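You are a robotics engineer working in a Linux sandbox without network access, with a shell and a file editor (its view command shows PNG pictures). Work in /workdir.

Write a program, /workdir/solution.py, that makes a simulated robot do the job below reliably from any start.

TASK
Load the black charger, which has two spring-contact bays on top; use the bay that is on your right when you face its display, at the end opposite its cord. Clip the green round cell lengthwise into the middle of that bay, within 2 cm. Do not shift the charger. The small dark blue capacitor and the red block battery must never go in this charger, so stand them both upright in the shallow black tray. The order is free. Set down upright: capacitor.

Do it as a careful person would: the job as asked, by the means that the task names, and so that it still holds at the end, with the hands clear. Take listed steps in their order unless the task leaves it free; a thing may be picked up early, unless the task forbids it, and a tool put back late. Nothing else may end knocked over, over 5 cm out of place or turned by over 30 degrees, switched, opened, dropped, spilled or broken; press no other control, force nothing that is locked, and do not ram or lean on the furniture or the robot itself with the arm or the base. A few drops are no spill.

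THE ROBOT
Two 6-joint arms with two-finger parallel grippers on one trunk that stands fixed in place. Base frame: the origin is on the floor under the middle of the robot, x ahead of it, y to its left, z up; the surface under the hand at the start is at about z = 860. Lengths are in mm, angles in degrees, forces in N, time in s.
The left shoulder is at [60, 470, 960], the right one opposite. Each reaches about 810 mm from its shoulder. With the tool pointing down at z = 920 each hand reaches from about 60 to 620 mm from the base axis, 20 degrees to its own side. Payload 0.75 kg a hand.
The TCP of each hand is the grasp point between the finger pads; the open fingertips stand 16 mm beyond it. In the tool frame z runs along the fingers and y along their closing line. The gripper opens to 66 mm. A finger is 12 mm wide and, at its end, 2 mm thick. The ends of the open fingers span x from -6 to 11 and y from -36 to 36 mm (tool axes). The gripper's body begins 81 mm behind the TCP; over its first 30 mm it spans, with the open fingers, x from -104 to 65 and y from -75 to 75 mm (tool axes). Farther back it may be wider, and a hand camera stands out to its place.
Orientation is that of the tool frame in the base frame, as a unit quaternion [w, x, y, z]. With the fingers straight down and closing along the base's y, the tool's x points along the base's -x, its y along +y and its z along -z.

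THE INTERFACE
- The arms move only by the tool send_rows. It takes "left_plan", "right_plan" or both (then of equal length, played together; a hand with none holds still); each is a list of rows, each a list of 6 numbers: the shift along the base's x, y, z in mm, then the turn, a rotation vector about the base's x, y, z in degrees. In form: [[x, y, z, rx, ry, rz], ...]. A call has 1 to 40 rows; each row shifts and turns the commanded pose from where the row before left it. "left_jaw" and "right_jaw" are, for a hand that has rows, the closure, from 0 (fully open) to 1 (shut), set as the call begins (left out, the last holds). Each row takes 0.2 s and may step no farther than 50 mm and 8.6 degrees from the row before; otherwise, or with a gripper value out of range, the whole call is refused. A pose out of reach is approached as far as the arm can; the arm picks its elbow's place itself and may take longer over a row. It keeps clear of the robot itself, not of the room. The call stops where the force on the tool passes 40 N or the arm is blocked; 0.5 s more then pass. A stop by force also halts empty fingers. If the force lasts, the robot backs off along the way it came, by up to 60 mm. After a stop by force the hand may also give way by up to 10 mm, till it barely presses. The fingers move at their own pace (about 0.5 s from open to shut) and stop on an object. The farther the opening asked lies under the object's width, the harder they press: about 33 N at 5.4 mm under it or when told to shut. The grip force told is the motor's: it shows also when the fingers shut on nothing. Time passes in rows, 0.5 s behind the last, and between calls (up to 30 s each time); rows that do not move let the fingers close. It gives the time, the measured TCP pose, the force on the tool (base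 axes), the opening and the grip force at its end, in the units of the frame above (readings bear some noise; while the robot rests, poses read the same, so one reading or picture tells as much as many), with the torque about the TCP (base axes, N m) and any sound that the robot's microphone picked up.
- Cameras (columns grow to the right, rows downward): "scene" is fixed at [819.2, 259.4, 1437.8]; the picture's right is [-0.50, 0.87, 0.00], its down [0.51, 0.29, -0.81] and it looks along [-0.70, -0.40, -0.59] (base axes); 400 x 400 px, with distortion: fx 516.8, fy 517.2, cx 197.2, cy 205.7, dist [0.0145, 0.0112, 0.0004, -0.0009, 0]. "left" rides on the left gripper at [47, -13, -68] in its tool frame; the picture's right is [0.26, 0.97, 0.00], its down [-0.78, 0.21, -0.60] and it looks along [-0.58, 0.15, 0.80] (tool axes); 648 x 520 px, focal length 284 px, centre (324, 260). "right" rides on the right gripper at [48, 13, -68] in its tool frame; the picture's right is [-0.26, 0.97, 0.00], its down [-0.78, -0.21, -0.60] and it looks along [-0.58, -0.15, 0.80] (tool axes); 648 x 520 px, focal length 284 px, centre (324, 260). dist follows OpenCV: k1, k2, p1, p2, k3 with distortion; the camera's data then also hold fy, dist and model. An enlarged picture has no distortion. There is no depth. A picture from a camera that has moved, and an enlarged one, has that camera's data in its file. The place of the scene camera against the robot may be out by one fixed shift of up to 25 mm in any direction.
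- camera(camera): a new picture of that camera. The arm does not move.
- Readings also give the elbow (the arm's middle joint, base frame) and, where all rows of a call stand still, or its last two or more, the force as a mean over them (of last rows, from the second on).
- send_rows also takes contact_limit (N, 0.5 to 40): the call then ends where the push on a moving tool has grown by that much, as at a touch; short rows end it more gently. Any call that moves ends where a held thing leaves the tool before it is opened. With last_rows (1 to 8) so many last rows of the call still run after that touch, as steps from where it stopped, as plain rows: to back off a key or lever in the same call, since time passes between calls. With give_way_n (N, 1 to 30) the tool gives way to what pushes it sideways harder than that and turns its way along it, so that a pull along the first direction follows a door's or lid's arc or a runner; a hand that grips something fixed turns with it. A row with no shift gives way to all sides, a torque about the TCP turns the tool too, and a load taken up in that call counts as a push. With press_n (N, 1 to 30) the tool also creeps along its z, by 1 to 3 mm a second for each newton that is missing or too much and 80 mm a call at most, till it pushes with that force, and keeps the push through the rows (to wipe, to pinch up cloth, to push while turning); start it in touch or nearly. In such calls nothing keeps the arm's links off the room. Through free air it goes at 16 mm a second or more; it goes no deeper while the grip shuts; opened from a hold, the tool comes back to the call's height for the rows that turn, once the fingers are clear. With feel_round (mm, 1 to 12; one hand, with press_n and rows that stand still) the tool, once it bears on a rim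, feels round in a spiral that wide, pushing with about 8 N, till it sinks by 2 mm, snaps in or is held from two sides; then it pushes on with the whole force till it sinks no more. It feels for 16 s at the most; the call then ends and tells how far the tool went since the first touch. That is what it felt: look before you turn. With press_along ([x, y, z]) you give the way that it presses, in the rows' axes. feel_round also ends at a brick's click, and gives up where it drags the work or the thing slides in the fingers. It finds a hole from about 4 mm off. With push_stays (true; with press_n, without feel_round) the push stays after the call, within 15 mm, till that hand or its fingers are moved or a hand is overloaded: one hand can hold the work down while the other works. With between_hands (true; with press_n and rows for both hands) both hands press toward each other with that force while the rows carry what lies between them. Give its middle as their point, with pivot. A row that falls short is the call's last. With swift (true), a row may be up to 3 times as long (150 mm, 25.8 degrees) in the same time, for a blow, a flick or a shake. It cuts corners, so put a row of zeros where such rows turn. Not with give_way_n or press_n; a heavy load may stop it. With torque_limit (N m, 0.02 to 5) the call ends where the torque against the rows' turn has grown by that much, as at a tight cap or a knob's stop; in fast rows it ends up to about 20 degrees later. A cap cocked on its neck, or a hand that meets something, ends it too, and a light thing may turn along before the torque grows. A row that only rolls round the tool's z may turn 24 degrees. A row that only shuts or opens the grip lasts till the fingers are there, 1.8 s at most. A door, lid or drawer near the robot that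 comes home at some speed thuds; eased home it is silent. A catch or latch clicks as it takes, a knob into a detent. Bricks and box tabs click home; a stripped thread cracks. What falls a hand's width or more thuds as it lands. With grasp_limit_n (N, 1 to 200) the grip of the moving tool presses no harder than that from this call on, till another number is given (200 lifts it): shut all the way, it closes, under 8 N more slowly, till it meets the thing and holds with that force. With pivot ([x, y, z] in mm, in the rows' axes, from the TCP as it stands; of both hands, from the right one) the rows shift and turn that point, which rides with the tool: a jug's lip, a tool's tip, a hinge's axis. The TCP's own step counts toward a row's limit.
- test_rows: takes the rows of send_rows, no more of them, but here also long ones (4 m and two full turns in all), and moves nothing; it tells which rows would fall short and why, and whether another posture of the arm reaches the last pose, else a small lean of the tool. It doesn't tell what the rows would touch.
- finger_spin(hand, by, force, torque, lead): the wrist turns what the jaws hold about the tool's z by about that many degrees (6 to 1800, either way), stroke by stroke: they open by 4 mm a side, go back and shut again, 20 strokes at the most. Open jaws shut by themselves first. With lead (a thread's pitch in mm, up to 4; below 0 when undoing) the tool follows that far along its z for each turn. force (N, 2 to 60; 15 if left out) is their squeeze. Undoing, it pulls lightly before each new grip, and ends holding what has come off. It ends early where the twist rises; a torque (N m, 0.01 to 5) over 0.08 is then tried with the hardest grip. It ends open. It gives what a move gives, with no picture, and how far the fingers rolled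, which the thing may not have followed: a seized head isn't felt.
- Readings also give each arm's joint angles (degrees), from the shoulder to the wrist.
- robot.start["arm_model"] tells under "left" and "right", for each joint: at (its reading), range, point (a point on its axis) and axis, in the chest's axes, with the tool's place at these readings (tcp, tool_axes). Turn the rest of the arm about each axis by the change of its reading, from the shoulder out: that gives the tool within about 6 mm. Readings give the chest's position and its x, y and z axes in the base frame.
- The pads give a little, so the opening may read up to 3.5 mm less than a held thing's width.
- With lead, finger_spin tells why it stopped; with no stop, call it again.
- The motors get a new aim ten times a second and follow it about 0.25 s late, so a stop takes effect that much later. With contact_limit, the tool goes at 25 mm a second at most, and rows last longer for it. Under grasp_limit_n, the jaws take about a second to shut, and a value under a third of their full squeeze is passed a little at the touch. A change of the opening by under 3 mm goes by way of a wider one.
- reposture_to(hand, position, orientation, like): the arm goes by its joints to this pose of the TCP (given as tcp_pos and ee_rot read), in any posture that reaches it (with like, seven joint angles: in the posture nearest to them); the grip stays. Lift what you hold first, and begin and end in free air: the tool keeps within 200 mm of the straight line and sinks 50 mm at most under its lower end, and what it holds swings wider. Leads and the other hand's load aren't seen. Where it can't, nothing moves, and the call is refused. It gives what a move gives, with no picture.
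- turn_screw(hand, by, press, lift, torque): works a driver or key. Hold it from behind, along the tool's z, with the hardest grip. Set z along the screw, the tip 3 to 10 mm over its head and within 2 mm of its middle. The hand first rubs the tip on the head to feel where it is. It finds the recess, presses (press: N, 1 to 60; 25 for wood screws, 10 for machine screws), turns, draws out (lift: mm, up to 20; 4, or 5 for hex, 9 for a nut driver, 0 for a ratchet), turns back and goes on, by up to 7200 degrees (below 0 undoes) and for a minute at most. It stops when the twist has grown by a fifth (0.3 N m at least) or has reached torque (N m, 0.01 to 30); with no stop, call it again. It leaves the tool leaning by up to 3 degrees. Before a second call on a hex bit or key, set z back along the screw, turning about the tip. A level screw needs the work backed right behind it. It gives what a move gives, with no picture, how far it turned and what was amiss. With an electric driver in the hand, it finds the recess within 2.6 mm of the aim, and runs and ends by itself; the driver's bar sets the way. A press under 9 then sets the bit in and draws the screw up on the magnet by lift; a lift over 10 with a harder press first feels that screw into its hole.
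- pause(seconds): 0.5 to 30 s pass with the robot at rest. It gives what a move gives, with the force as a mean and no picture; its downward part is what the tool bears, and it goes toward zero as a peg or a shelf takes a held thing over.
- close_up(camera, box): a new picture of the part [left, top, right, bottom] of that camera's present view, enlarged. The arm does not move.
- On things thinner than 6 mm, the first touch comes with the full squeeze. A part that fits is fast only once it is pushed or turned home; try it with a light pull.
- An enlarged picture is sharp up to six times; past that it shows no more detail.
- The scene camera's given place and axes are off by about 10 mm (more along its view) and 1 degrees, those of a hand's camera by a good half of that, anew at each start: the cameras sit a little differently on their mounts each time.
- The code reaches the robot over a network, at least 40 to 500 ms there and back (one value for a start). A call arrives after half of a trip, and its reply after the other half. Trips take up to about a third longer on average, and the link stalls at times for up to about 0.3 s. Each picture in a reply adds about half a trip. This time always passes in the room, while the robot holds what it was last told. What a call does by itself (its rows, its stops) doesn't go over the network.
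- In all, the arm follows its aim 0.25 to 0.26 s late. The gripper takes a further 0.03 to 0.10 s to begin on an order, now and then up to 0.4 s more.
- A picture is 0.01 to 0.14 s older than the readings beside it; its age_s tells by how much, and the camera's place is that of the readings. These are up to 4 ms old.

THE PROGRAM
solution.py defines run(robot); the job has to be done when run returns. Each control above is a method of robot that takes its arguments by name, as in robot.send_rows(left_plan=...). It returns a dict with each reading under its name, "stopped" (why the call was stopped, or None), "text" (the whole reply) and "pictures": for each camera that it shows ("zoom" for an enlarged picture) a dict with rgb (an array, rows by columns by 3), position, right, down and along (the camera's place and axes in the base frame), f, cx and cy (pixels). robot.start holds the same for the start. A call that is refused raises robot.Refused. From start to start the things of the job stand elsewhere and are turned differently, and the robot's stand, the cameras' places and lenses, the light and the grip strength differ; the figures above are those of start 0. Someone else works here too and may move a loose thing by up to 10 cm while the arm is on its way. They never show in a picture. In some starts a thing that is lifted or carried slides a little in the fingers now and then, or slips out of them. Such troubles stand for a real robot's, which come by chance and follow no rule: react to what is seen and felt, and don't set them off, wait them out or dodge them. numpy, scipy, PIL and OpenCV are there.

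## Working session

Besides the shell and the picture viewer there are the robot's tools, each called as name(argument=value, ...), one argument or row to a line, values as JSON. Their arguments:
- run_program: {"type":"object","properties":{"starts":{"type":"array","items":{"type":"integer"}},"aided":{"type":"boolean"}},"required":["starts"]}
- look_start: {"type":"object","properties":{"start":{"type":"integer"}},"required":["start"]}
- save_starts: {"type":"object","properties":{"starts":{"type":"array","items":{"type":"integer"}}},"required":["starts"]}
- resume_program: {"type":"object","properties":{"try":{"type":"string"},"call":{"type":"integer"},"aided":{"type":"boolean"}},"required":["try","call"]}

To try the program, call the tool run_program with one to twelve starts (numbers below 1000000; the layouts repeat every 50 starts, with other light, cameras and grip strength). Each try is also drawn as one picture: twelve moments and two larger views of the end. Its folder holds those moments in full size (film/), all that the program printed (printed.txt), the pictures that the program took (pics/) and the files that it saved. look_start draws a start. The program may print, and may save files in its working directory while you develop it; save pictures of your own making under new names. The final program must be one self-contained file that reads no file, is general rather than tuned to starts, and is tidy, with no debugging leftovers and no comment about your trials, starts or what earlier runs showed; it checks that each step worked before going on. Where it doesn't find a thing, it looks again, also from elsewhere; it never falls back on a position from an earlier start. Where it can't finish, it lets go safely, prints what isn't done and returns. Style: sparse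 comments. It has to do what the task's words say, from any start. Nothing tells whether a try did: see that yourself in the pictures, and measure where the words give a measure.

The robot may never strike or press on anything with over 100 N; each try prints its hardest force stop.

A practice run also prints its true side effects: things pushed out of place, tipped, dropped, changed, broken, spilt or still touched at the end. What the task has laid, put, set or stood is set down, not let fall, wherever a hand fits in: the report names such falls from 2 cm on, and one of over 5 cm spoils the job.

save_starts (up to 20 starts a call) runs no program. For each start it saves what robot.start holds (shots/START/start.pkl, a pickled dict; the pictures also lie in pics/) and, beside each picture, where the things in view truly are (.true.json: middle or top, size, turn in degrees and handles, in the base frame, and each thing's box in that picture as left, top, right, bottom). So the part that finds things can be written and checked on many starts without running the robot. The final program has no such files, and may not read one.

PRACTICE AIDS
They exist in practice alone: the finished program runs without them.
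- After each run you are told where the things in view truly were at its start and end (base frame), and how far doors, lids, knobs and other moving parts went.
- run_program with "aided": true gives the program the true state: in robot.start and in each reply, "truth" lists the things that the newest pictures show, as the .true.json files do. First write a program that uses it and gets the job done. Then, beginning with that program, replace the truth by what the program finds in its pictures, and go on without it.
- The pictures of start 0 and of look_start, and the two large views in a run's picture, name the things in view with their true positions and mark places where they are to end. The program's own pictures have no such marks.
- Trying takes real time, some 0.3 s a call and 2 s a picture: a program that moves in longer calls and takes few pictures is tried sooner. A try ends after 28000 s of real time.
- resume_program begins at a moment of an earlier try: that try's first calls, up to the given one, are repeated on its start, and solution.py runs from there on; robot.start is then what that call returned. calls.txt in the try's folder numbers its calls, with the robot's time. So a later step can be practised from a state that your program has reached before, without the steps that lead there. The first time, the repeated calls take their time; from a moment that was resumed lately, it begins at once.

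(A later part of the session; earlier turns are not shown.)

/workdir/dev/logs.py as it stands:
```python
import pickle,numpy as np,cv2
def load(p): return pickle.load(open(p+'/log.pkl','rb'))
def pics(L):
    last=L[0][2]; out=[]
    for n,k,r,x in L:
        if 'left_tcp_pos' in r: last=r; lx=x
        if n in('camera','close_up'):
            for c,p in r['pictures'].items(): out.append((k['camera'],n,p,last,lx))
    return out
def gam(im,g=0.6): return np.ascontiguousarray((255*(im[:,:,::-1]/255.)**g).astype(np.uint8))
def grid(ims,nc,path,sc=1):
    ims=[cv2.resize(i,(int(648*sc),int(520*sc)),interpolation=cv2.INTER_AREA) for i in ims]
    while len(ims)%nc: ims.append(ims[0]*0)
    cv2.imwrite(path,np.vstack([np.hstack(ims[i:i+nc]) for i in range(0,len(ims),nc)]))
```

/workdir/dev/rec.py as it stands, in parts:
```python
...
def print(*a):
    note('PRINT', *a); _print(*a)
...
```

```bash
cd /workdir && cat dev/rec.py dev/mk.py dev/e10.py dev/e8.py dev/show.py; grep -n -E "PRESS|push|STOP|PRINT|not yet|ARRIVED" runs/016_start10/notes.txt | head -50
```

```text
# ======== practice recorder
import pickle, time
np.set_printoptions(precision=1, suppress=True, linewidth=170)
WATCH = {'cell charger': 'CHARGER', 'antistatic tray': 'TRAY'}; REC = []; TRUTH = {}; NOTES = []
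def note(*a):
    NOTES.append(' '.join(str(x) for x in a))
class Spy:
    def __init__(s, robot):
        s.robot, s.start, s.Refused, s.n, s.t = robot, robot.start, robot.Refused, 0, 0; s.take(robot.start)
    holding = False
    def take(s, r):
        if 'left_grip_force' in r: s.was, s.holding = s.holding, max(r['left_grip_force'], r['right_grip_force']) > 10
        for t in r.get('truth', []) or []:
            if 'centre' in t:
                o = TRUTH.get(t['name']); key = lambda t: (t['centre'], t.get('yaw'), t.get('tilt'))
                if o and key(o) != key(t) and (t['name'] in WATCH or t['name'] in NAMES.values() and np.abs(np.subtract(o['centre'], t['centre'])).max() > 2.5 and not s.holding): note('    ~', s.n, WATCH.get(t['name'], t['name']), *np.int32(t['centre']), 'yaw', t.get('yaw'), 'tilt', t.get('tilt'))
                TRUTH[t['name']] = t
        s.t = r.get('time_s', s.t); s.last = r
    def __getattr__(s, name):
        def f(**k):
            r = getattr(s.robot, name)(**k); s.n += 1; s.take(r)
            if r.get('stopped'): note('  STOP', s.n, r['stopped'])
            if name == 'send_rows':
                s.reply = r
                for line in r['text'].splitlines():
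                    if 'sound' in line.lower() or 'click' in line or 'thud' in line: note('  SOUND', s.n, line)
            return r
        return f
_look = Room.look
def look(self, arm=None, box=None, at_load=False):
    v = _look(self, arm, box, at_load); pic = list(self.robot.last['pictures'].values())[0]; v.index = len(REC)
    REC.append(dict(n=self.robot.n, cam=arm.name if arm else 'scene', pic={k: x for k, x in pic.items() if k != 'rgb'}, pose=(v.pose.p, v.pose.R), table=self.table[arm.name if arm else 'scene'],
        tip=(arm.tip.p, arm.tip.R) if arm else None, opening=arm.opening if arm else None, q=arm.q if arm else None, truth=dict(TRUTH), zoom=box is not None, state=self.state.copy()))
    return v
Room.look = look
_learn = Room.learn
def learn(self, fixture, view, fit):
    before = fixture.pose.step_to(fit.pose); ok = _learn(self, fixture, view, fit)
    note('learn', self.robot.n, view.arm.name, fixture.name, 'share %.2f' % fit.share, fit.count, 'miss', before, 'surprise %.1f' % self.surprise, ok, fixture.place)
    return ok
Room.learn = learn
def finish():
    pickle.dump(REC, open('rec.pkl', 'wb')); open('notes.txt', 'w').write('\n'.join(NOTES) + '\n')
NAMES = {'cell': 'rechargeable cell', 'capacitor': 'capacitor', 'battery': 'block battery', 'charger': 'cell charger', 'tray': 'antistatic tray'}
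def tr(name):
    t = TRUTH.get(NAMES[name]); return None if t is None else {k: v for k, v in t.items() if k not in ('name', 'box', 'size', 'handles')}
def tp(name):
    t = TRUTH.get(NAMES[name]); return np.full(3, np.nan) if t is None else np.array(t['centre'])
def ds(p): return '%s y%d p%d r%d' % (p.p, heading(-p.R[:, 0]), np.degrees(np.arcsin(p.R[2, 0])), np.degrees(np.arcsin(p.R[2, 1])))
def wrap(cls, name, after):
    f = getattr(cls, name)
    def g(self, *a, **k):
        r = f(self, *a, **k); after(self, r, *a, **k); return r
    setattr(cls, name, g)
wrap(Room, 'spot', lambda s, r, arm, t, view=None: note('spot', s.robot.n, arm.name if arm else 'scene', t.name, r, *((t.pose.p, 'z', t.pose.R[:, 2], 'err', t.pose.p - tp(t.name)) if r else ())))
wrap(Planner, 'plan', lambda s, r: note('PLAN', s.room.robot.n, s.thing.name, r[0].name, 'open', r[1].opening, ds(r[2]), r[3].kind, 'cost %.1f' % s.cost))
wrap(Planner, 'route', lambda s, r, *a: note('route', s.room.robot.n, ds(r[0]), '>', ds(r[1]), r[2]))
wrap(Arm, 'settle', lambda s, r, goal, *a, **k: note('settle', s.robot.n, s.tip.step_to(goal), 'F', np.array(s.robot.reply[s.name + '_force'])))
wrap(Arm, 'grip', lambda s, r, *a, **k: note('grip', s.robot.n, s.opening, s.robot.reply[s.name + '_grip_force'], ds(s.tip)))
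wrap(Job, 'check_hold', lambda s, r, arm: note('hold', s.room.robot.n, 'share %.2f' % r.share, r.count, arm.held.p, 'z', arm.held.R[:, 2] * 57.3, 'err', arm.tip(arm.held.p) - tp(arm.load.name), 'w', arm.opening))

def snapshot(job, name):
    room = job.room; st = room.robot.start; P = lambda p: None if p is None else (p.p, p.R); room.heights()
    start = {k: v for k, v in st.items() if k not in ('pictures', 'text', 'truth')}
    start['pictures'] = {c: dict(p, rgb=np.zeros((6, 6, 3), np.uint8)) for c, p in st['pictures'].items()}
    d = dict(start=start, n=room.robot.n, table=room.table, state=room.state, doubt=room.doubt, empty=np.packbits(room.clutter.empty), things=[P(t.pose) for t in room.things],
             busy=room.busy and room.arms.index(room.busy), arms=[(P(a.mount), a.play_side, a.load and room.things.index(a.load), P(a.held), a.q, a.opening) for a in room.arms])
    pickle.dump(d, open(name + '.pkl', 'wb')); note('SNAPSHOT', name, room.robot.n)
def restore(robot, text):
    import base64, zlib
    d = pickle.loads(zlib.decompress(base64.b64decode(text))); robot.start = d['start']; robot.n = d['n']; P = lambda p: None if p is None else Pose(*p)
    job = Job(robot); room = job.room; room.table = d['table']; room.state[:] = d['state']; room.doubt = d['doubt']; room.charger.known = room.tray.known = True
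    room.clutter.empty[:] = np.unpackbits(d['empty'])[:room.clutter.empty.size].reshape(room.clutter.empty.shape)
    for t, p in zip(room.things, d['things']): t.pose = P(p)
    room.busy = None if d['busy'] is None else room.arms[d['busy']]
    for a, (m, ps, l, h, q, o) in zip(room.arms, d['arms']): a.mount, a.play_side, a.load, a.held, a.q, a.opening = P(m), ps, None if l is None else room.things[l], P(h), q, o
    return job

wrap(Job, 'arrived', lambda s, r, t: note('ARRIVED' if r else 'not yet', s.room.robot.n, t.name, s.fixture_for(t).pose.inverse()(t.pose.p), t.pose.R[:, 2] * 57.3, 'true', tp(t.name) - tp(s.fixture_for(t).name), (tr(t.name) or {}).get('foot_top_z')))
wrap(Planner, 'plan_press', lambda s, r: note('PRESS', s.room.robot.n, r[0].name, ds(r[1]), 'stretch %d' % r[0].stretch(r[1].p, r[1].R[:, 2])))
wrap(Arm, 'play', lambda s, r, path, push=None, **k: push and note('push', s.robot.n, push, s.tip.p, np.array(s.robot.reply[s.name + '_force'])))
_print = print
def print(*a):
    note('PRINT', *a); _print(*a)
_run = run
def run(robot):
    robot = Spy(robot)
    try: _run(robot)
    except Exception:
        import traceback; note(traceback.format_exc()); _print('CRASH')
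    finally: note('END', robot.n, robot.t); finish()
import sys,glob,base64,zlib
parts=[open(f).read() for f in sorted(glob.glob('src/*.py'))]+[open('dev/rec.py').read()]
if len(sys.argv)>2: parts.append('SNAP=%r\n'%base64.b64encode(zlib.compress(open(sys.argv[2],'rb').read())).decode())
parts.append(open(sys.argv[1]).read())
open('solution.py','w').write(''.join(parts)); compile(''.join(parts),'s','exec')
WATCH.update({'rechargeable cell':'cell','right contact spring':'spring'})
def keep(arm,tag): note(tag,arm.robot.n,ds(arm.tip),'F',np.array(arm.robot.reply[arm.name+'_force']))
def lower(arm,goal,steps=(7,3,0)):
    for h in steps:
        g=goal.moved(Z*min(h,arm.tip.p[2]-goal.p[2]-0.8)); arm.move(g,speed=30); note('low',arm.robot.n,arm.tip.step_to(goal))
def run(robot):
    robot=Spy(robot)
    try:
        job=restore(robot,SNAP); room=job.room; t=room.things[2]; arm=room.arms[0]
        _,tip=job.target(arm,Planner(room,t).goal()); rise=(tip@arm.held).p[2]-903
        tip=tip.moved([0,DY,8.5-rise]); lower(arm,tip)
        arm.load=None; arm.grip(18,rows=2); arm.move(arm.backed(arm.tip,30),speed=60); arm.grip(40)
        room.spot(arm,t); note('rel',room.charger.pose.inverse()(t.pose.p)); room.sight(arm,room.charger,room.charger.pose.p)
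        snapshot(job,'laid')
        corner=min((tip.R[:,0]*5,tip.R[:,0]*-5),key=lambda c:c[2])
        goal=Pose(room.charger.seated.p+[0,-15,5.75]-corner,tip.R); arm.move(goal.moved(Z*20),**arm.jaw(8)); lower(arm,goal,(12,7,0)); keep(arm,'touch')
        F=0
        for i in range(7):
            arm.play([arm.q]*2,push=(F,F+3)); F+=3; keep(arm,'press%d'%F)
        arm.play([arm.q]*3,push=(F,0)); keep(arm,'ease')
        arm.move(arm.tip.moved(Z*12),speed=40); keep(arm,'up')
        arm.move(arm.backed(arm.tip,35),**arm.jaw(66)); room.spot(arm,t); room.sight(arm,room.charger,room.charger.pose.p)
        note(tr('cell'), room.charger.pose.inverse()(t.pose.p))
    except Exception as e:
        import traceback; note(traceback.format_exc())
    finally: finish()
DY=-1
WATCH.update({'rechargeable cell':'cell','right contact spring':'spring'})
DATA=[]
def keep(arm,tag):
    r=arm.robot.reply; DATA.append((tag,arm.q,r[arm.name+'_force'],r[arm.name+'_torque'])); note(tag,arm.robot.n,ds(arm.tip),'F',np.array(r[arm.name+'_force']))
def run(robot):
    robot=Spy(robot)
    try:
        job=Job(robot); room=job.room; room.calibrate(); t=room.things[2]
        room.search(t)
        arm,site=job.take(t); job.carry(arm,site); room.sight(arm,room.charger,room.charger.pose.p); job.check_hold(arm)
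        snapshot(job,'hover')
        _,tip=job.target(arm,site); rise=(tip@arm.held).p[2]-903; note('rise',rise)
        tip=tip.moved([0,-1,7-rise])
        arm.move(tip.moved(Z*8),speed=50); arm.settle(tip.moved(Z*8),0.8); arm.move(tip,speed=30); keep(arm,'down'); arm.settle(tip,1.0,2)
        arm.load=None; arm.grip(18,rows=2); arm.move(arm.backed(arm.tip,25),speed=60); arm.move(arm.backed(arm.tip,25),**arm.jaw(66))
        room.spot(arm,t); room.sight(arm,room.charger,room.charger.pose.p)
        snapshot(job,'laid')
        top=room.charger.seated.p+[0,-12,7]
        goal=Pose(top,tip.R); arm.move(goal.moved(Z*14),**arm.jaw(0)); arm.settle(goal.moved(Z*14),0.8); keep(arm,'over')
        for i in range(14):
            arm.send([[0,0,-2.5,0,0,0]]); keep(arm,'press%d'%i)
        arm.send([[0,0,7,0,0,0]]*5); keep(arm,'up')
        arm.move(arm.backed(arm.tip,45),**arm.jaw(66)); room.spot(arm,t); room.sight(arm,room.charger,room.charger.pose.p)
        note(tr('cell'), room.charger.pose.inverse()(t.pose.p))
    except Exception as e:
        import traceback; note(traceback.format_exc())
    finally: finish(); pickle.dump(DATA,open('data.pkl','wb'))
exec(open('dev/env.py').read())
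run=glob.glob('runs/%s*'%sys.argv[1])[0]; R={r['n']:r for r in records(run)}
ims=[]
for n in map(int,sys.argv[2:]):
    im=gam(rgb(R[n]),0.7); im=cv2.resize(im,(648,520)); label(im,str(n)+R[n]['cam'][0]); ims.append(im)
grid(ims,3 if len(ims)>4 else 2,'pics/show.png',0.75 if len(ims)>4 else 1)
15:not yet 46 battery [ 49.2 602.3  -8.3] [15.  55.3  0. ] true [ 40. 581.  13.] [860.0, 908.0]
37:ARRIVED 80 battery [-31.7  -5.5   3. ] [-0.4 -0.1 57.3] true [-32.  -4.  17.] [864.0, 912.0]
38:ARRIVED 80 battery [-31.7  -5.5   3. ] [-0.4 -0.1 57.3] true [-32.  -4.  17.] [864.0, 912.0]
43:not yet 91 capacitor [ 24.5 342.4  -9.5] [-0.7  0.4 57.3] true [ 25. 341.   4.] [860.0, 891.0]
58:not yet 112 capacitor [-32.7 152.9 -10.5] [-0.4 -0.  57.3] true [-32. 152.   4.] [860.0, 891.0]
81:ARRIVED 152 capacitor [46.4  0.1 -5.5] [-0.1 -0.  57.3] true [46.  0.  8.] [864.0, 895.0]
82:ARRIVED 152 capacitor [46.4  0.1 -5.5] [-0.1 -0.  57.3] true [46.  0.  8.] [864.0, 895.0]
84:not yet 154 cell [ -11.9 -115.4  -36.5] [ 0.  57.3  0. ] true [ -11. -115.  -16.] [860.0, 874.0]
102:not yet 184 cell [18.2  1.3  4. ] [-0.  56.4 10.3] true [19.  1. 24.] [897.0, 918.0]
103:PRESS 184 left [442.9  75.7 909.6] y90 p9 r0 stretch 547
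107:push 192 (0, 2) [443.9  75.4 909.5] [-2.8  3.9  5.6]
108:push 193 (2, 0) [443.5  75.3 909.7] [ 6.1 -3.9 10.2]
111:not yet 199 cell [17.5  1.5  1.2] [ 0.1 56.9  6.7] true [18.  1. 23.] [896.0, 916.0]
112:PRESS 199 left [442.5  76.  909.6] y90 p9 r0 stretch 547
116:push 207 (0, 2) [441.3  75.  910.7] [-3.1  4.8  3.8]
117:push 208 (2, 0) [441.1  74.8 911. ] [-15.3  15.5  -3. ]
120:not yet 214 cell [17.5  1.5  1.4] [-0.1 57.   6.2] true [18.  1. 23.] [896.0, 916.0]
121:PRINT no hand has a safe way to move the cell
124:not yet 219 cell [17.8  1.1  2.2] [-0.1 57.1  5.3] true [18.  1. 23.] [896.0, 916.0]
125:PRESS 219 left [442.4  75.8 909.6] y90 p9 r0 stretch 547
129:push 227 (0, 2) [442.7  74.5 909.4] [ 4.8 -2.5  6.2]
130:push 228 (2, 0) [441.8  74.3 909.7] [-15.5  15.   -3.7]
133:not yet 234 cell [16.6  1.6  1.3] [ 0.4 56.9  6.7] true [17.  1. 23.] [896.0, 916.0]
134:PRESS 234 left [442.4  75.7 909.6] y90 p9 r0 stretch 547
138:push 244 (0, 2) [442.   77.  909.7] [-14.3  13.8  -0.5]
139:push 245 (2, 0) [442.4  76.5 909.8] [-15.5  14.8  -2.4]
142:not yet 251 cell [16.9  1.6  1.1] [ 0.5 56.9  6.7] true [17.  1. 23.] [896.0, 916.0]
143:PRINT no hand has a safe way to move the cell
146:not yet 256 cell [17.1  1.8  1.5] [ 0.6 56.9  6.7] true [17.  1. 23.] [896.0, 916.0]
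147:PRESS 256 left [442.3  75.8 909.6] y90 p9 r0 stretch 547
151:push 264 (0, 3) [444.1  74.1 909.3] [ 5.6 -5.5 11. ]
152:push 265 (3, 5) [442.9  74.3 908.9] [-1.9  1.6  6. ]
153:push 266 (5, 0) [443.5  73.8 909.2] [-0.2 -0.4  3.8]
156:not yet 272 cell [17.1  1.9  0.9] [-0.1 56.9  6.5] true [17.  1. 23.] [896.0, 916.0]
157:not yet 272 cell [17.1  1.9  0.9] [-0.1 56.9  6.5] true [17.  1. 23.] [896.0, 916.0]
160:ARRIVED 278 battery [-32.4  -4.1   5.6] [ 0.3  0.2 57.3] true [-32.  -4.  17.] [864.0, 912.0]
161:ARRIVED 278 battery [-32.4  -4.1   5.6] [ 0.3  0.2 57.3] true [-32.  -4.  17.] [864.0, 912.0]
165:ARRIVED 284 capacitor [45.9 -1.  -5. ] [-0.4  0.  57.3] true [46.  0.  8.] [864.0, 895.0]
166:ARRIVED 284 capacitor [45.9 -1.  -5. ] [-0.4  0.  57.3] true [46.  0.  8.] [864.0, 895.0]
169:not yet 290 cell [17.5  1.8  1.8] [-1.  56.7  8.1] true [17.  1. 23.] [896.0, 916.0]
170:PRESS 290 left [443.1  75.6 909.6] y-89 p-10 r0 stretch 548
174:push 298 (0, 2) [444.3  75.  910.1] [-5.   5.8  2.7]
175:push 299 (2, 0) [445.2  73.5 910.2] [ 5.5 -5.4  6.4]
178:not yet 305 cell [18.3  1.4  4.5] [-0.3 56.6  9.1] true [19.  1. 23.] [896.0, 916.0]
179:PRESS 305 left [443.1  75.4 909.6] y-90 p-10 r0 stretch 548
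183:push 313 (0, 2) [444.4  75.8 909.3] [ 7.5 -4.9 10.3]
184:push 314 (2, 0) [444.3  75.8 909.3] [ 7.5 -7.1  9.3]
187:not yet 320 cell [17.5  1.7  4.1] [ 0.  56.6  9.2] true [19.  1. 23.] [896.0, 916.0]
206:not yet 350 cell [17.6  1.3  5.7] [ 0.2 56.9  7. ] true [18.  2. 24.] [897.0, 916.0]
207:PRESS 350 left [443.1  75.3 909.6] y-90 p-10 r0 stretch 548
```

```bash
cd /workdir && sed -n 100,112p runs/016_start10/notes.txt; sed -n 183,200p runs/016_start10/calls.txt | cut -c1-300; ls runs/016_start10 runs/016_start10/film; cat runs/015_start0/notes.txt | cut -c1-150
```

```text
learn 182 left charger share 0.99 142 miss [-0.2  0.1 -0.3  0.  -0.9  0.2] surprise 3.1 True [425.4  96.6   0.1]
spot 184 left cell True [443.6  98.  906.5] z [-0.   1.   0.2] err [-5.4 -3.  -0.5]
not yet 184 cell [18.2  1.3  4. ] [-0.  56.4 10.3] true [19.  1. 24.] [897.0, 918.0]
PRESS 184 left [442.9  75.7 909.6] y90 p9 r0 stretch 547
learn 187 left charger share 0.99 143 miss [-0.2 -0.2  0.4 -0.1 -0.9 -0. ] surprise 2.8 True [425.3  96.6   0.1]
spot 189 left cell True [443.6  97.6 907.2] z [-0.   1.   0.1] err [-5.4 -3.4  0.2]
settle 190 [ 0.2 -0.3  0.7 -0.4  0.1 -0.2] F [ 3.5 -2.2  5.5]
push 192 (0, 2) [443.9  75.4 909.5] [-2.8  3.9  5.6]
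push 193 (2, 0) [443.5  75.3 909.7] [ 6.1 -3.9 10.2]
learn 197 left charger share 0.98 141 miss [-0.3 -0.3 -0.1  0.3 -1.1 -0.2] surprise 4.6 True [425.   96.9   0.1]
spot 199 left cell True [442.4  98.4 903.7] z [0.  1.  0.1] err [-5.6 -2.6 -2.3]
not yet 199 cell [17.5  1.5  1.2] [ 0.1 56.9  6.7] true [18.  1. 23.] [896.0, 916.0]
PRESS 199 left [442.5  76.  909.6] y90 p9 r0 stretch 547
183 222.0 s camera
184 222.2 s close_up
185 224.7 s send_rows
186 224.8 s camera
187 225.1 s close_up
188 225.6 s camera
189 225.8 s close_up
190 228.3 s send_rows
191 230.0 s send_rows
192 231.0 s send_rows
193 232.2 s send_rows
194 233.6 s send_rows
195 235.0 s send_rows
196 235.1 s camera
197 235.4 s close_up
198 236.2 s camera
199 236.4 s close_up
200 238.5 s send_rows
runs/016_start10:
calls.txt
film
film.png
notes.txt
pics
printed.txt
rec.pkl
solution.py

runs/016_start10/film:
00_0s.png
01_32s.png
02_55s.png
03_105s.png
04_126s.png
05_183s.png
06_228s.png
07_323s.png
08_401s.png
09_547s.png
10_647s.png
11_747s.png
    ~ 63 cell 446 49 920 yaw 0.0 tilt 7
low 63 [ 1.7 -0.2 -7.1  0.1 -0.2  0.3]
    ~ 64 cell 449 47 917 yaw 0.0 tilt 7
low 64 [-1.3  1.5 -4.1  0.3  0.4 -0.1]
    ~ 65 cell 449 48 914 yaw 0.0 tilt 5
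low 65 [-0.6  0.4 -1.4  0.2  0.2 -0.1]
    ~ 66 cell 449 48 909 yaw -1.0 tilt 16
grip 66 17.6 0.0 [457.7  53.8 909.7] y91 p19 r0
grip 68 39.6 0.0 [457.4  65.3 942.1] y90 p19 r0
spot 70 left cell True [458.9  42.8 909.3] z [-0. -1.  0.] err [ 9.9 -5.2  0.3]
rel [ 18.4 -11.8   6.8]
learn 72 left charger share 0.97 117 miss [-0.1 -0.  -1.  -0.3 -0.7  0.2] surprise 4.9 True [440.5  54.7   0.9]
SNAPSHOT laid 72
low 74 [ -0.5   0.4 -12.3  -0.2   0.4   0.1]
low 75 [-1.3  0.5 -9.8  0.5  0.3 -0.1]
    ~ 76 cell 449 47 909 yaw -1.0 tilt 16
    ~ 76 spring 448 23 903 yaw None tilt None
low 76 [-1.9  2.6 -9.4  1.2  0.7 -0.1]
touch 76 [460.   32.7 919.8] y90 p20 r0 F [ 13.7 -12.6  19.2]
    ~ 77 cell 449 47 909 yaw 0.0 tilt 16
press3 77 [459.7  32.9 919.7] y90 p20 r0 F [ 8.6 -7.4 18.7]
press6 78 [459.4  33.5 919.2] y90 p20 r0 F [-3.2  3.7 16.3]
    ~ 79 cell 448 50 903 yaw 0.0 tilt 2
press9 79 [458.4  36.3 909.8] y90 p19 r0 F [ 4.4 -5.  16.9]
    ~ 80 cell 448 50 903 yaw 0.0 tilt 4
press12 80 [458.4  36.4 909.5] y90 p19 r0 F [ 2.9 -2.8 17.2]
    ~ 81 spring 447 23 903 yaw None tilt None
press15 81 [458.1  36.4 909.5] y90 p19 r0 F [ 18.  -16.8  27.4]
    ~ 82 cell 448 50 903 yaw 0.0 tilt 6
press18 82 [458.   36.4 909.3] y90 p19 r0 F [ 5.7 -4.7 23.1]
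    ~ 83 cell 448 50 903 yaw 0.0 tilt 8
  STOP 83 stopped in row 2 (left hand): the force on the tool passed its limit at 40 N (the readings are from after the stop); the commanded pose is n
Traceback (most recent call last):
  File "solution.py", line 1335, in run
    arm.play([arm.q]*2,push=(F,F+3)); F+=3; keep(arm,'press%d'%F)
    ~~~~~~~~^^^^^^^^^^^^^^^^^^^^^^^^
  File "solution.py", line 408, in play
    raise Trouble(f"the {self.name} hand was stopped: {stopped}")
<run_path>.Trouble: the left hand was stopped: stopped in row 2 (left hand): the force on the tool passed its limit at 40 N (the readings are from aft
```

```bash
cd /workdir && cat > solution.py <<'EOF'
import numpy as np
def run(robot):
    out=[]
    def show(tag,r):
        t={x['name']:x for x in r.get('truth',[]) or []}
        c=t.get('rechargeable cell',{}); s=t.get('right contact spring',{})
        out.append(' '.join(map(str,(tag,r['left_tcp_pos'],'w',r['left_grip_width'],'gf',r['left_grip_force'],'F',r['left_force'],c.get('centre'),c.get('foot_top_z'),s.get('centre'),r.get('stopped')))))
    show('start',robot.start)
    robot.camera(camera='left')
    robot.close_up(camera='left',box=[250,220,440,380])
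    for i in range(12):
        r=robot.send_rows(left_plan=[[0,0,-2,0,0,0]]); show(i,r)
        if r['stopped']: break
        if i in (0,5): robot.close_up(camera='left',box=[250,220,440,380])
    robot.close_up(camera='left',box=[250,220,440,380])
    open('notes.txt','w').write('\n'.join(out)+'\n')
EOF
```

```text
(no output)
```

resume_program(
  try="016_start10",
  call=191,
  aided=true,
)

```text
start 10: the program ran to its end; ended at 238 s after 17 calls; force stops 0; side effects: cell is still touched; picture: runs/017_start10/film.png
truly, at the start (base frame, mm): rechargeable cell middle [419.0, -15.0, 867.0], turned 0.0 degrees; right charger bay top [448.0, 100.0, 896.0], turned 0.0 degrees; capacitor middle [405.0, 191.0, 875.0], turned 61.0 degrees; antistatic tray top [380.0, -150.0, 863.0], turned 0.0 degrees; block battery middle [420.0, 431.0, 884.0], turned -23.0 degrees; cell charger cord middle [451.0, 252.0, 878.0]; cell charger plug middle [440.0, 350.0, 881.0], turned 0.0 degrees; antistatic tray middle [380.0, -150.0, 871.0], turned 0.0 degrees; left contact spring middle [413.0, 75.0, 903.0], slid to -0.0 (shut 0.0, open 3.0); cell charger middle [430.0, 100.0, 883.0], turned 0.0 degrees; antistatic brush middle [490.0, 270.0, 868.0], turned 0.0 degrees; cleaning cloth middle [318.0, 418.0, 861.0]; blue audio board middle [535.0, 332.0, 865.0], turned -98.0 degrees; supply lead plug middle [538.0, 50.0, 863.0], turned -90.0 degrees; supply lead middle [616.0, 149.0, 863.0]; lab beaker middle [525.0, 490.0, 907.0], turned -90.0 degrees
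truly, at the end (base frame, mm): rechargeable cell middle [450.0, 99.0, 903.0], turned 0.0 degrees; right charger bay top [448.0, 99.0, 896.0], turned 0.0 degrees; capacitor middle [426.0, -150.0, 879.0], turned 60.0 degrees; antistatic tray top [380.0, -150.0, 863.0], turned 0.0 degrees; block battery middle [348.0, -153.0, 888.0], turned -179.0 degrees; right contact spring middle [448.0, 72.0, 903.0], slid to 2.0 (shut 0.0, open 3.0); left contact spring middle [413.0, 74.0, 903.0], slid to -0.0 (shut 0.0, open 3.0); cell charger middle [430.0, 99.0, 883.0], turned 0.0 degrees; supply lead plug middle [538.0, 50.0, 863.0], turned -90.0 degrees; cell charger cord middle [451.0, 252.0, 878.0]; supply lead middle [616.0, 149.0, 863.0]; antistatic brush middle [490.0, 270.0, 868.0], turned 0.0 degrees; antistatic tray middle [380.0, -150.0, 871.0], turned 0.0 degrees; cell charger plug middle [440.0, 350.0, 881.0], turned 0.0 degrees; blue audio board middle [535.0, 332.0, 865.0], turned -98.0 degrees; padded mailer middle [771.0, -75.0, 872.0]
truly, parts that move: left contact spring slides from 0 (shut) to 3 (open) mm: -0 at the start, -0 to -0 on the way, -0 at the end; voltage dial turns from 0 (shut) to 240 (open) degrees: 0 at the start, 0 to 0 on the way, 0 at the end; fan push switch slides from 0 (shut) to 3 (open) mm: -0 at the start, -0 to -0 on the way, -0 at the end; bath start button slides from 0 (shut) to 2 (open) mm: -0 at the start, -0 to -0 on the way, -0 at the end; ultrasonic bath power switch turns from -12 (shut) to 12 (open) degrees: -12 at the start, -12 to -12 on the way, -12 at the end; bath lid turns from 0 (shut) to 105 (open) degrees: -0 at the start, -0 to -0 on the way, -0 at the end; right contact spring slides from 0 (shut) to 3 (open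) mm: 0.3 at the start, 0.3 to 2 on the way, 2 at the end
```

```bash
cd /workdir && cat runs/017_start10/notes.txt; ls runs/017_start10/pics | tail -8; python3 - <<'EOF'
import cv2,glob,numpy as np
f=sorted(glob.glob('runs/017_start10/pics/*zoom*.png'))[-4:]
print(f)
ims=[cv2.resize(cv2.imread(x),(648,520)) for x in f]
cv2.imwrite('pics/show.png',np.vstack([np.hstack(ims[:2]),np.hstack(ims[2:])]))
EOF
```

```text
start [447.9, 80.6, 924.4] w 7.1 gf 0.2 F [3.9, -2.8, 7.3] [449.0, 101.0, 906.0] [896.0, 916.0] None None
0 [448.4, 80.3, 923.5] w 7.1 gf 0.2 F [4.4, -3.5, 8.0] [449.0, 101.0, 906.0] [896.0, 916.0] [448.0, 74.0, 903.0] None
1 [448.6, 80.1, 923.2] w 7.3 gf 1.0 F [8.5, -7.9, 12.2] [449.0, 101.0, 906.0] [896.0, 916.0] [448.0, 74.0, 903.0] None
2 [448.9, 79.8, 923.0] w 7.5 gf 1.5 F [9.4, -7.0, 13.4] [449.0, 101.0, 906.0] [895.0, 916.0] [448.0, 74.0, 903.0] None
3 [449.0, 79.6, 923.1] w 7.6 gf 1.3 F [7.1, -5.3, 13.8] [449.0, 101.0, 906.0] [895.0, 916.0] [448.0, 74.0, 903.0] None
4 [449.0, 79.3, 922.9] w 7.6 gf 1.2 F [11.3, -8.9, 17.4] [449.0, 101.0, 906.0] [895.0, 916.0] [448.0, 74.0, 903.0] None
5 [449.2, 79.1, 922.8] w 7.8 gf 1.5 F [10.0, -8.8, 18.8] [449.0, 100.0, 906.0] [895.0, 916.0] [448.0, 73.0, 903.0] None
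6 [449.3, 78.8, 922.0] w 8.2 gf 2.5 F [6.4, -5.9, 19.6] [449.0, 100.0, 903.0] [896.0, 910.0] [448.0, 73.0, 903.0] None
7 [449.4, 78.6, 921.8] w 7.9 gf 2.1 F [7.9, -6.0, 20.4] [449.0, 100.0, 903.0] [896.0, 910.0] [448.0, 73.0, 903.0] None
8 [449.5, 78.4, 921.7] w 7.7 gf 2.6 F [7.0, -5.4, 22.3] [449.0, 100.0, 903.0] [896.0, 910.0] [448.0, 73.0, 903.0] None
9 [449.4, 78.3, 921.7] w 7.7 gf 2.6 F [9.2, -6.8, 21.1] [449.0, 100.0, 903.0] [896.0, 910.0] [448.0, 73.0, 903.0] None
10 [449.4, 78.0, 921.8] w 7.7 gf 3.1 F [4.3, -1.4, 21.4] [450.0, 99.0, 903.0] [896.0, 910.0] [448.0, 72.0, 903.0] None
11 [449.5, 77.8, 921.7] w 7.8 gf 3.2 F [6.9, -5.0, 26.7] [450.0, 99.0, 903.0] [896.0, 910.0] [448.0, 72.0, 903.0] None
220_zoom.json
220_zoom.png
222_zoom.json
222_zoom.png
228_zoom.json
228_zoom.png
235_zoom.json
235_zoom.png
['runs/017_start10/pics/220_zoom.png', 'runs/017_start10/pics/222_zoom.png', 'runs/017_start10/pics/228_zoom.png', 'runs/017_start10/pics/235_zoom.png']
```

View /workdir/pics/show.png

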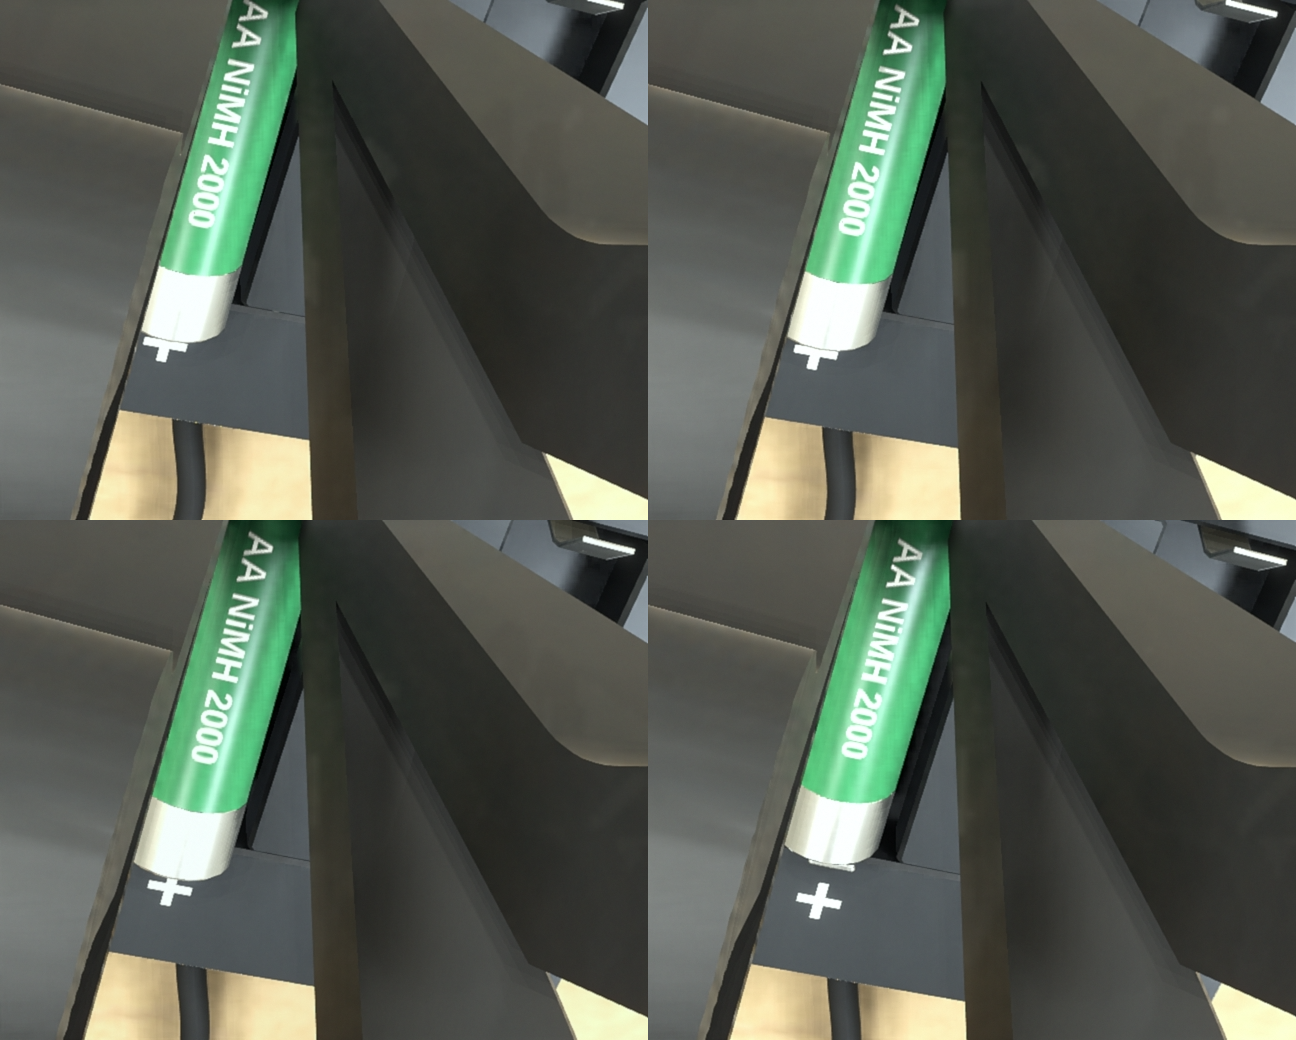

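```bash
cd /workdir && grep -n -E "PRESS|push|STOP|PRINT|not yet|ARRIVED|~|hold|PLAN|grip" runs/016_start3/notes.txt | sed -n 18,90p | cut -c1-170; sed -n 84,102p runs/016_start10/notes.txt | cut -c1-170
```

```text
54:PLAN 116 capacitor right open 35 [407.6  85.1 869.6] y26 p-30 r0 tray cost 5.7
61:grip 127 14.5 29.8 [410.8  84.4 869.9] y30 p-30 r0
62:hold 130 share 0.88 43 [ 0.9  0.1 -3.1] z [-27.2   0.4 -50.4] err [ 1.   1.8 -4.3] w 14.5
65:hold 135 share 0.82 40 [ 1.   0.1 -2.9] z [-26.2   0.1 -50.9] err [ 0.4  1.7 -2.1] w 14.5
67:    ~ 137 TRAY 431 -249 871 yaw 0.0 tilt 0
68:grip 138 24.3 0.0 [ 464.1 -248.3  870. ] y10 p-27 r0
71:ARRIVED 144 capacitor [33.1 -0.5 -5. ] [-0.4 -0.  57.3] true [30. -1.  8.] [864.0, 895.0]
72:ARRIVED 144 capacitor [33.1 -0.5 -5. ] [-0.4 -0.  57.3] true [30. -1.  8.] [864.0, 895.0]
76:not yet 149 cell [-147.  -194.6  -37.6] [ 0.2 57.3  0.3] true [-150. -194.  -16.] [860.0, 874.0]
77:PLAN 149 cell right open 22 [ 330.7 -191.9  864.4] y101 p-28 r-19 bay cost 10.3
84:grip 163 12.6 28.8 [ 331.5 -189.   866.3] y98 p-29 r-15
85:hold 166 share 1.00 36 [ 0.3  0.  -0.8] z [-49.5   0.3  28.9] err [ 0.5  3.4 -0.4] w 12.6
88:hold 171 share 0.92 34 [ 0.6  0.1 -0.6] z [-49.4   0.2  29. ] err [-1.3  2.6 -0.9] w 12.5
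90:    ~ 176 rechargeable cell 497 1 907 yaw 3.0 tilt 29
91:grip 176 17.7 0.0 [494.4   2.7 912. ] y95 p-30 r-10
94:not yet 182 cell [16.4  0.2  6. ] [ 0.8 57.2  3.1] true [17.  1. 24.] [895.0, 919.0]
95:PRESS 182 right [494.9  -9.4 911.1] y95 p-29 r-10 stretch 551
99:push 195 (0, 3) [496.   -8.7 912. ] [ 9.9  9.8 12.8]
100:push 196 (3, 5) [495.3  -9.1 911.3] [-9.1 -6.2  6.3]
101:push 197 (5, 0) [495.8  -9.  911.3] [-4.3 -4.2  4.6]
104:not yet 203 cell [17.3 -0.8  4.9] [-0.4 57.2  3.7] true [17.  1. 23.] [894.0, 918.0]
105:PRESS 203 right [495.   -9.3 911.1] y95 p-29 r-10 stretch 551
109:push 215 (0, 2) [496.3  -8.7 910.8] [-11.7  -9.9   1.3]
110:push 216 (2, 0) [496.4  -9.7 911.3] [-9.2 -7.5  2.1]
113:not yet 222 cell [17.7 -0.3  4.8] [-0.3 57.2  4.1] true [18.  1. 23.] [894.0, 918.0]
114:PLAN 222 cell right open 30 [496.9   2.4 906.9] y93 p-33 r-5 bay cost 6.8
120:    ~ 232 CHARGER 480 1 883 yaw 0.0 tilt 0
121:    ~ 234 CHARGER 479 0 883 yaw 0.0 tilt 0
123:    ~ 235 CHARGER 480 0 883 yaw 0.0 tilt 0
124:grip 235 12.4 29.7 [495.6   3.  906.2] y91 p-35 r0
125:    ~ 236 CHARGER 480 -2 883 yaw -1.0 tilt 0
126:hold 238 share 0.92 34 [0.5 0.  0.2] z [-49.8  -0.3  28.3] err [-1.3  1.5 -0.5] w 12.4
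129:hold 243 share 0.95 37 [ 0.1 -0.   0.9] z [-50.2  -0.2  27.7] err [-1.7  1.4 -0.4] w 12.4
131:    ~ 249 rechargeable cell 498 -1 908 yaw 5.0 tilt 29
132:grip 249 17.3 0.0 [495.4   1.4 907.4] y94 p-28 r-8
135:not yet 255 cell [17.5 -2.4  6.7] [ 1.5 56.7  8.3] true [18.  1. 25.] [894.0, 922.0]
136:PRESS 255 right [494.2 -10.  911.2] y92 p-29 r-4 stretch 562
137:PRINT the cell doesn't show in the bay
140:not yet 268 cell [19.5  2.3  2.9] [ 3.8 56.6  7.9] true [18.  1. 25.] [894.0, 922.0]
141:PRESS 268 right [495.9 -14.5 911.2] y91 p-29 r-4 stretch 559
145:    ~ 275 CHARGER 481 -1 883 yaw -1.0 tilt 0
146:push 276 (0, 2) [495.4 -10.8 912. ] [ 7.8  6.2 10. ]
147:push 277 (2, 0) [495.3 -10.7 912. ] [12.   8.4 10.1]
150:not yet 283 cell [17.   0.8  6.3] [ 1.7 56.8  7. ] true [17.  1. 24.] [894.0, 921.0]
151:PLAN 283 cell right open 30 [494.6   1.8 906.9] y89 p-36 r-1 bay cost 6.0
157:    ~ 293 CHARGER 480 -1 883 yaw -1.0 tilt 0
159:grip 294 12.6 30.2 [495.    2.6 906.8] y89 p-38 r0
160:hold 297 share 0.92 34 [ 0.9  0.1 -1.2] z [-50.2   0.1  27.7] err [-3.1  1.6 -0.7] w 12.6
163:hold 302 share 0.97 36 [ 0.9  0.1 -1.2] z [-50.1   0.2  27.7] err [-3.7  1.  -1.6] w 12.6
165:    ~ 306 CHARGER 480 -3 883 yaw -2.0 tilt 0
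166:    ~ 307 CHARGER 479 -2 883 yaw -2.0 tilt 0
167:grip 307 17.9 0.0 [495.7   0.1 906.2] y93 p-28 r-9
168:    ~ 308 CHARGER 477 -3 883 yaw -2.0 tilt 0
171:not yet 313 cell [18.4 -0.4  4.8] [ 3.1 57.1  3.8] true [19.  1. 23.] [894.0, 918.0]
172:PRESS 313 right [489.9 -13.6 911.2] y90 p-29 r-4 stretch 555
176:    ~ 322 CHARGER 477 -2 883 yaw -2.0 tilt 0
177:push 323 (0, 2) [491.4 -14.8 911.5] [6.5 5.3 8.8]
178:push 324 (2, 0) [490.5 -14.8 911.8] [-5.5 -5.2  4. ]
181:not yet 330 cell [19.  -0.1  5.1] [ 4.2 57.   3.9] true [19.  0. 23.] [893.0, 918.0]
182:not yet 330 cell [19.  -0.1  5.1] [ 4.2 57.   3.9] true [19.  0. 23.] [893.0, 918.0]
185:ARRIVED 335 battery [-30.8   1.6   5.5] [-0.5 -0.4 57.3] true [-33.   0.  17.] [864.0, 912.0]
186:ARRIVED 335 battery [-30.8   1.6   5.5] [-0.5 -0.4 57.3] true [-33.   0.  17.] [864.0, 912.0]
189:ARRIVED 339 capacitor [32.4  1.1 -5.2] [-0.3 -0.  57.3] true [30. -1.  8.] [864.0, 895.0]
190:ARRIVED 339 capacitor [32.4  1.1 -5.2] [-0.3 -0.  57.3] true [30. -1.  8.] [864.0, 895.0]
193:not yet 344 cell [19.1  1.1  2.5] [ 3.7 56.8  6.7] true [19.  0. 23.] [893.0, 918.0]
194:PRESS 344 right [490.8 -13.7 911.2] y90 p-29 r-4 stretch 555
195:PRINT the cell doesn't show in the bay
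198:not yet 353 cell [18.5 -1.1  5.3] [ 4.2 57.   3.7] true [19.  0. 23.] [893.0, 918.0]
199:PRESS 353 right [490.8 -13.6 911.2] y90 p-29 r-4 stretch 555
203:push 366 (0, 3) [493.5 -12.7 911. ] [16.9 14.7 14.6]
204:push 367 (3, 5) [493.2 -12.9 910.7] [ 9.5  7.3 10.2]
205:    ~ 368 rechargeable cell 500 -1 906 yaw 3.0 tilt 32
206:    ~ 368 CHARGER 481 -2 883 yaw 0.0 tilt 0
not yet 154 cell [ -11.9 -115.4  -36.5] [ 0.  57.3  0. ] true [ -11. -115.  -16.] [860.0, 874.0]
PLAN 154 cell left open 30 [414.8 -19.7 863.2] y88 p19 r-5 bay cost 2.6
spot 158 left cell True [415.3 -18.7 866. ] z [-0.  1.  0.] err [-3.7 -3.7 -1. ]
spot 158 left battery False
spot 159 left capacitor True [530.  301.2 869.4] z [-1.  0. -0.] err [104.  451.2  -9.6]
spot 162 left cell True [414.7 -18.1 865. ] z [0. 1. 0.] err [-4.3 -3.1 -2. ]
settle 163 [ 0.6 -0.2 -0.8  0.5  0.3  0.3] F [-13.6  17.3  -2. ]
settle 164 [ 0.8 -0.1 -0.1  0.   0.2 -0.3] F [-13.1  16.8   0.8]
grip 165 12.7 29.3 [415.  -20.7 862.6] y90 p20 r0
hold 168 share 1.00 54 [-0.8  0.1 -3.3] z [-53.6  -0.  -20.2] err [-4.8 -3.9 -2.6] w 12.7
route 168 [412.3 -19.7 922.5] y89 p19 r0 > [444.1  94.8 922.2] y89 p20 r0 [ 0. -0.  0.]
learn 171 left charger share 0.98 55 miss [-0.5 -0.5 -0.5  0.3 -0.7  0. ] surprise 2.4 True [425.7  96.7  -0. ]
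hold 173 share 0.98 53 [-0.7  0.  -3.4] z [-53.9  -0.  -19.4] err [-4.6 -3.6 -1.5] w 12.7
settle 176 [ 0.4  0.2  2.3  0.1 -0.2  0.2] F [-5.   5.   2.1]
    ~ 178 rechargeable cell 449 101 907 yaw 0.0 tilt 9
grip 178 17.6 0.2 [443.8  94.7 909.8] y90 p19 r0
learn 182 left charger share 0.99 142 miss [-0.2  0.1 -0.3  0.  -0.9  0.2] surprise 3.1 True [425.4  96.6   0.1]
spot 184 left cell True [443.6  98.  906.5] z [-0.   1.   0.2] err [-5.4 -3.  -0.5]
not yet 184 cell [18.2  1.3  4. ] [-0.  56.4 10.3] true [19.  1. 24.] [897.0, 918.0]
```

```bash
cd /workdir && cat dev/b7.py dev/env.py; python3 dev/show.py 016_start10 157 159 182 184
```

```text
exec(open('dev/env.py').read())
run=glob.glob('runs/%s*'%sys.argv[1])[0]; R={r['n']:r for r in records(run)}
T={'c':Capacitor,'b':Battery,'e':Cell}[sys.argv[2]]()
ims=[]
_fe=fit_edges
def fit_edges(view,guess,*a,**k):
    f=_fe(view,guess,*a,**k); print('   guess',guess.p,guess.R[:,2],'fit',f.pose.p,f.pose.R[:,2],'%.2f'%f.share,f.count); return f
for n in map(int,sys.argv[3:]):
    v=view_of(R[n]); im=gam(rgb(R[n]),0.7); m=v.mask(T.colour); im[m]=im[m]//2+np.uint8([0,100,0])
    for b in T.blobs(v)[:1]:
        p=T.match(v,b,[TABLE],np.array([1,1,1,.3,.3,.3])); print(n,None if p is None else (p.p,p.R[:,2]))
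        if p is not None: hull(im,v,p(T.paint))
    label(im,str(n)); ims.append(im)
grid(ims,3,'pics/show.png',0.7)
import sys,glob,time,json; sys.path.insert(0,'dev')
from logs import *
for f in sorted(glob.glob('src/*.py')): exec(compile(open(f).read(),f,'exec'))
np.set_printoptions(precision=2,suppress=True,linewidth=170)
def draw(im,view,pose,samples,col=(0,0,255)):
    for u in view.project(pose([s[0] for s in samples])):
        cv2.circle(im,tuple(((u-.5)*16).astype(int)),24,col,-1,cv2.LINE_AA,4)
def hull(im,view,P,col=(0,0,255)):
    cv2.polylines(im,[cv2.convexHull(np.int32(np.clip(view.project(P),-4000,4000)))],True,col,1)
def label(im,t): cv2.putText(im,t,(5,30),0,0.9,(0,255,255),2)
def records(run):
    R=pickle.load(open(run+'/rec.pkl','rb')); files=sorted(f for f in glob.glob(run+'/pics/*.png') if not f.split('/')[-1].startswith('000'))
    files=files[len(files)-len(R):]
    for r,f in zip(R,files): r['file']=f
    return R
def rgb(r): return cv2.imread(r['file'])[:,:,::-1]
def view_of(r,pose=None):
    p=dict(r['pic'],rgb=rgb(r)); v=View(p,pose or Pose(*r['pose']),r['table'])
    if r['tip']:
        for side,part in itertools.product((1,-1),(finger,knuckle)): v.hide(Pose(*r['tip'])(part(r['opening'],side)),v.f/110)
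    return v
```

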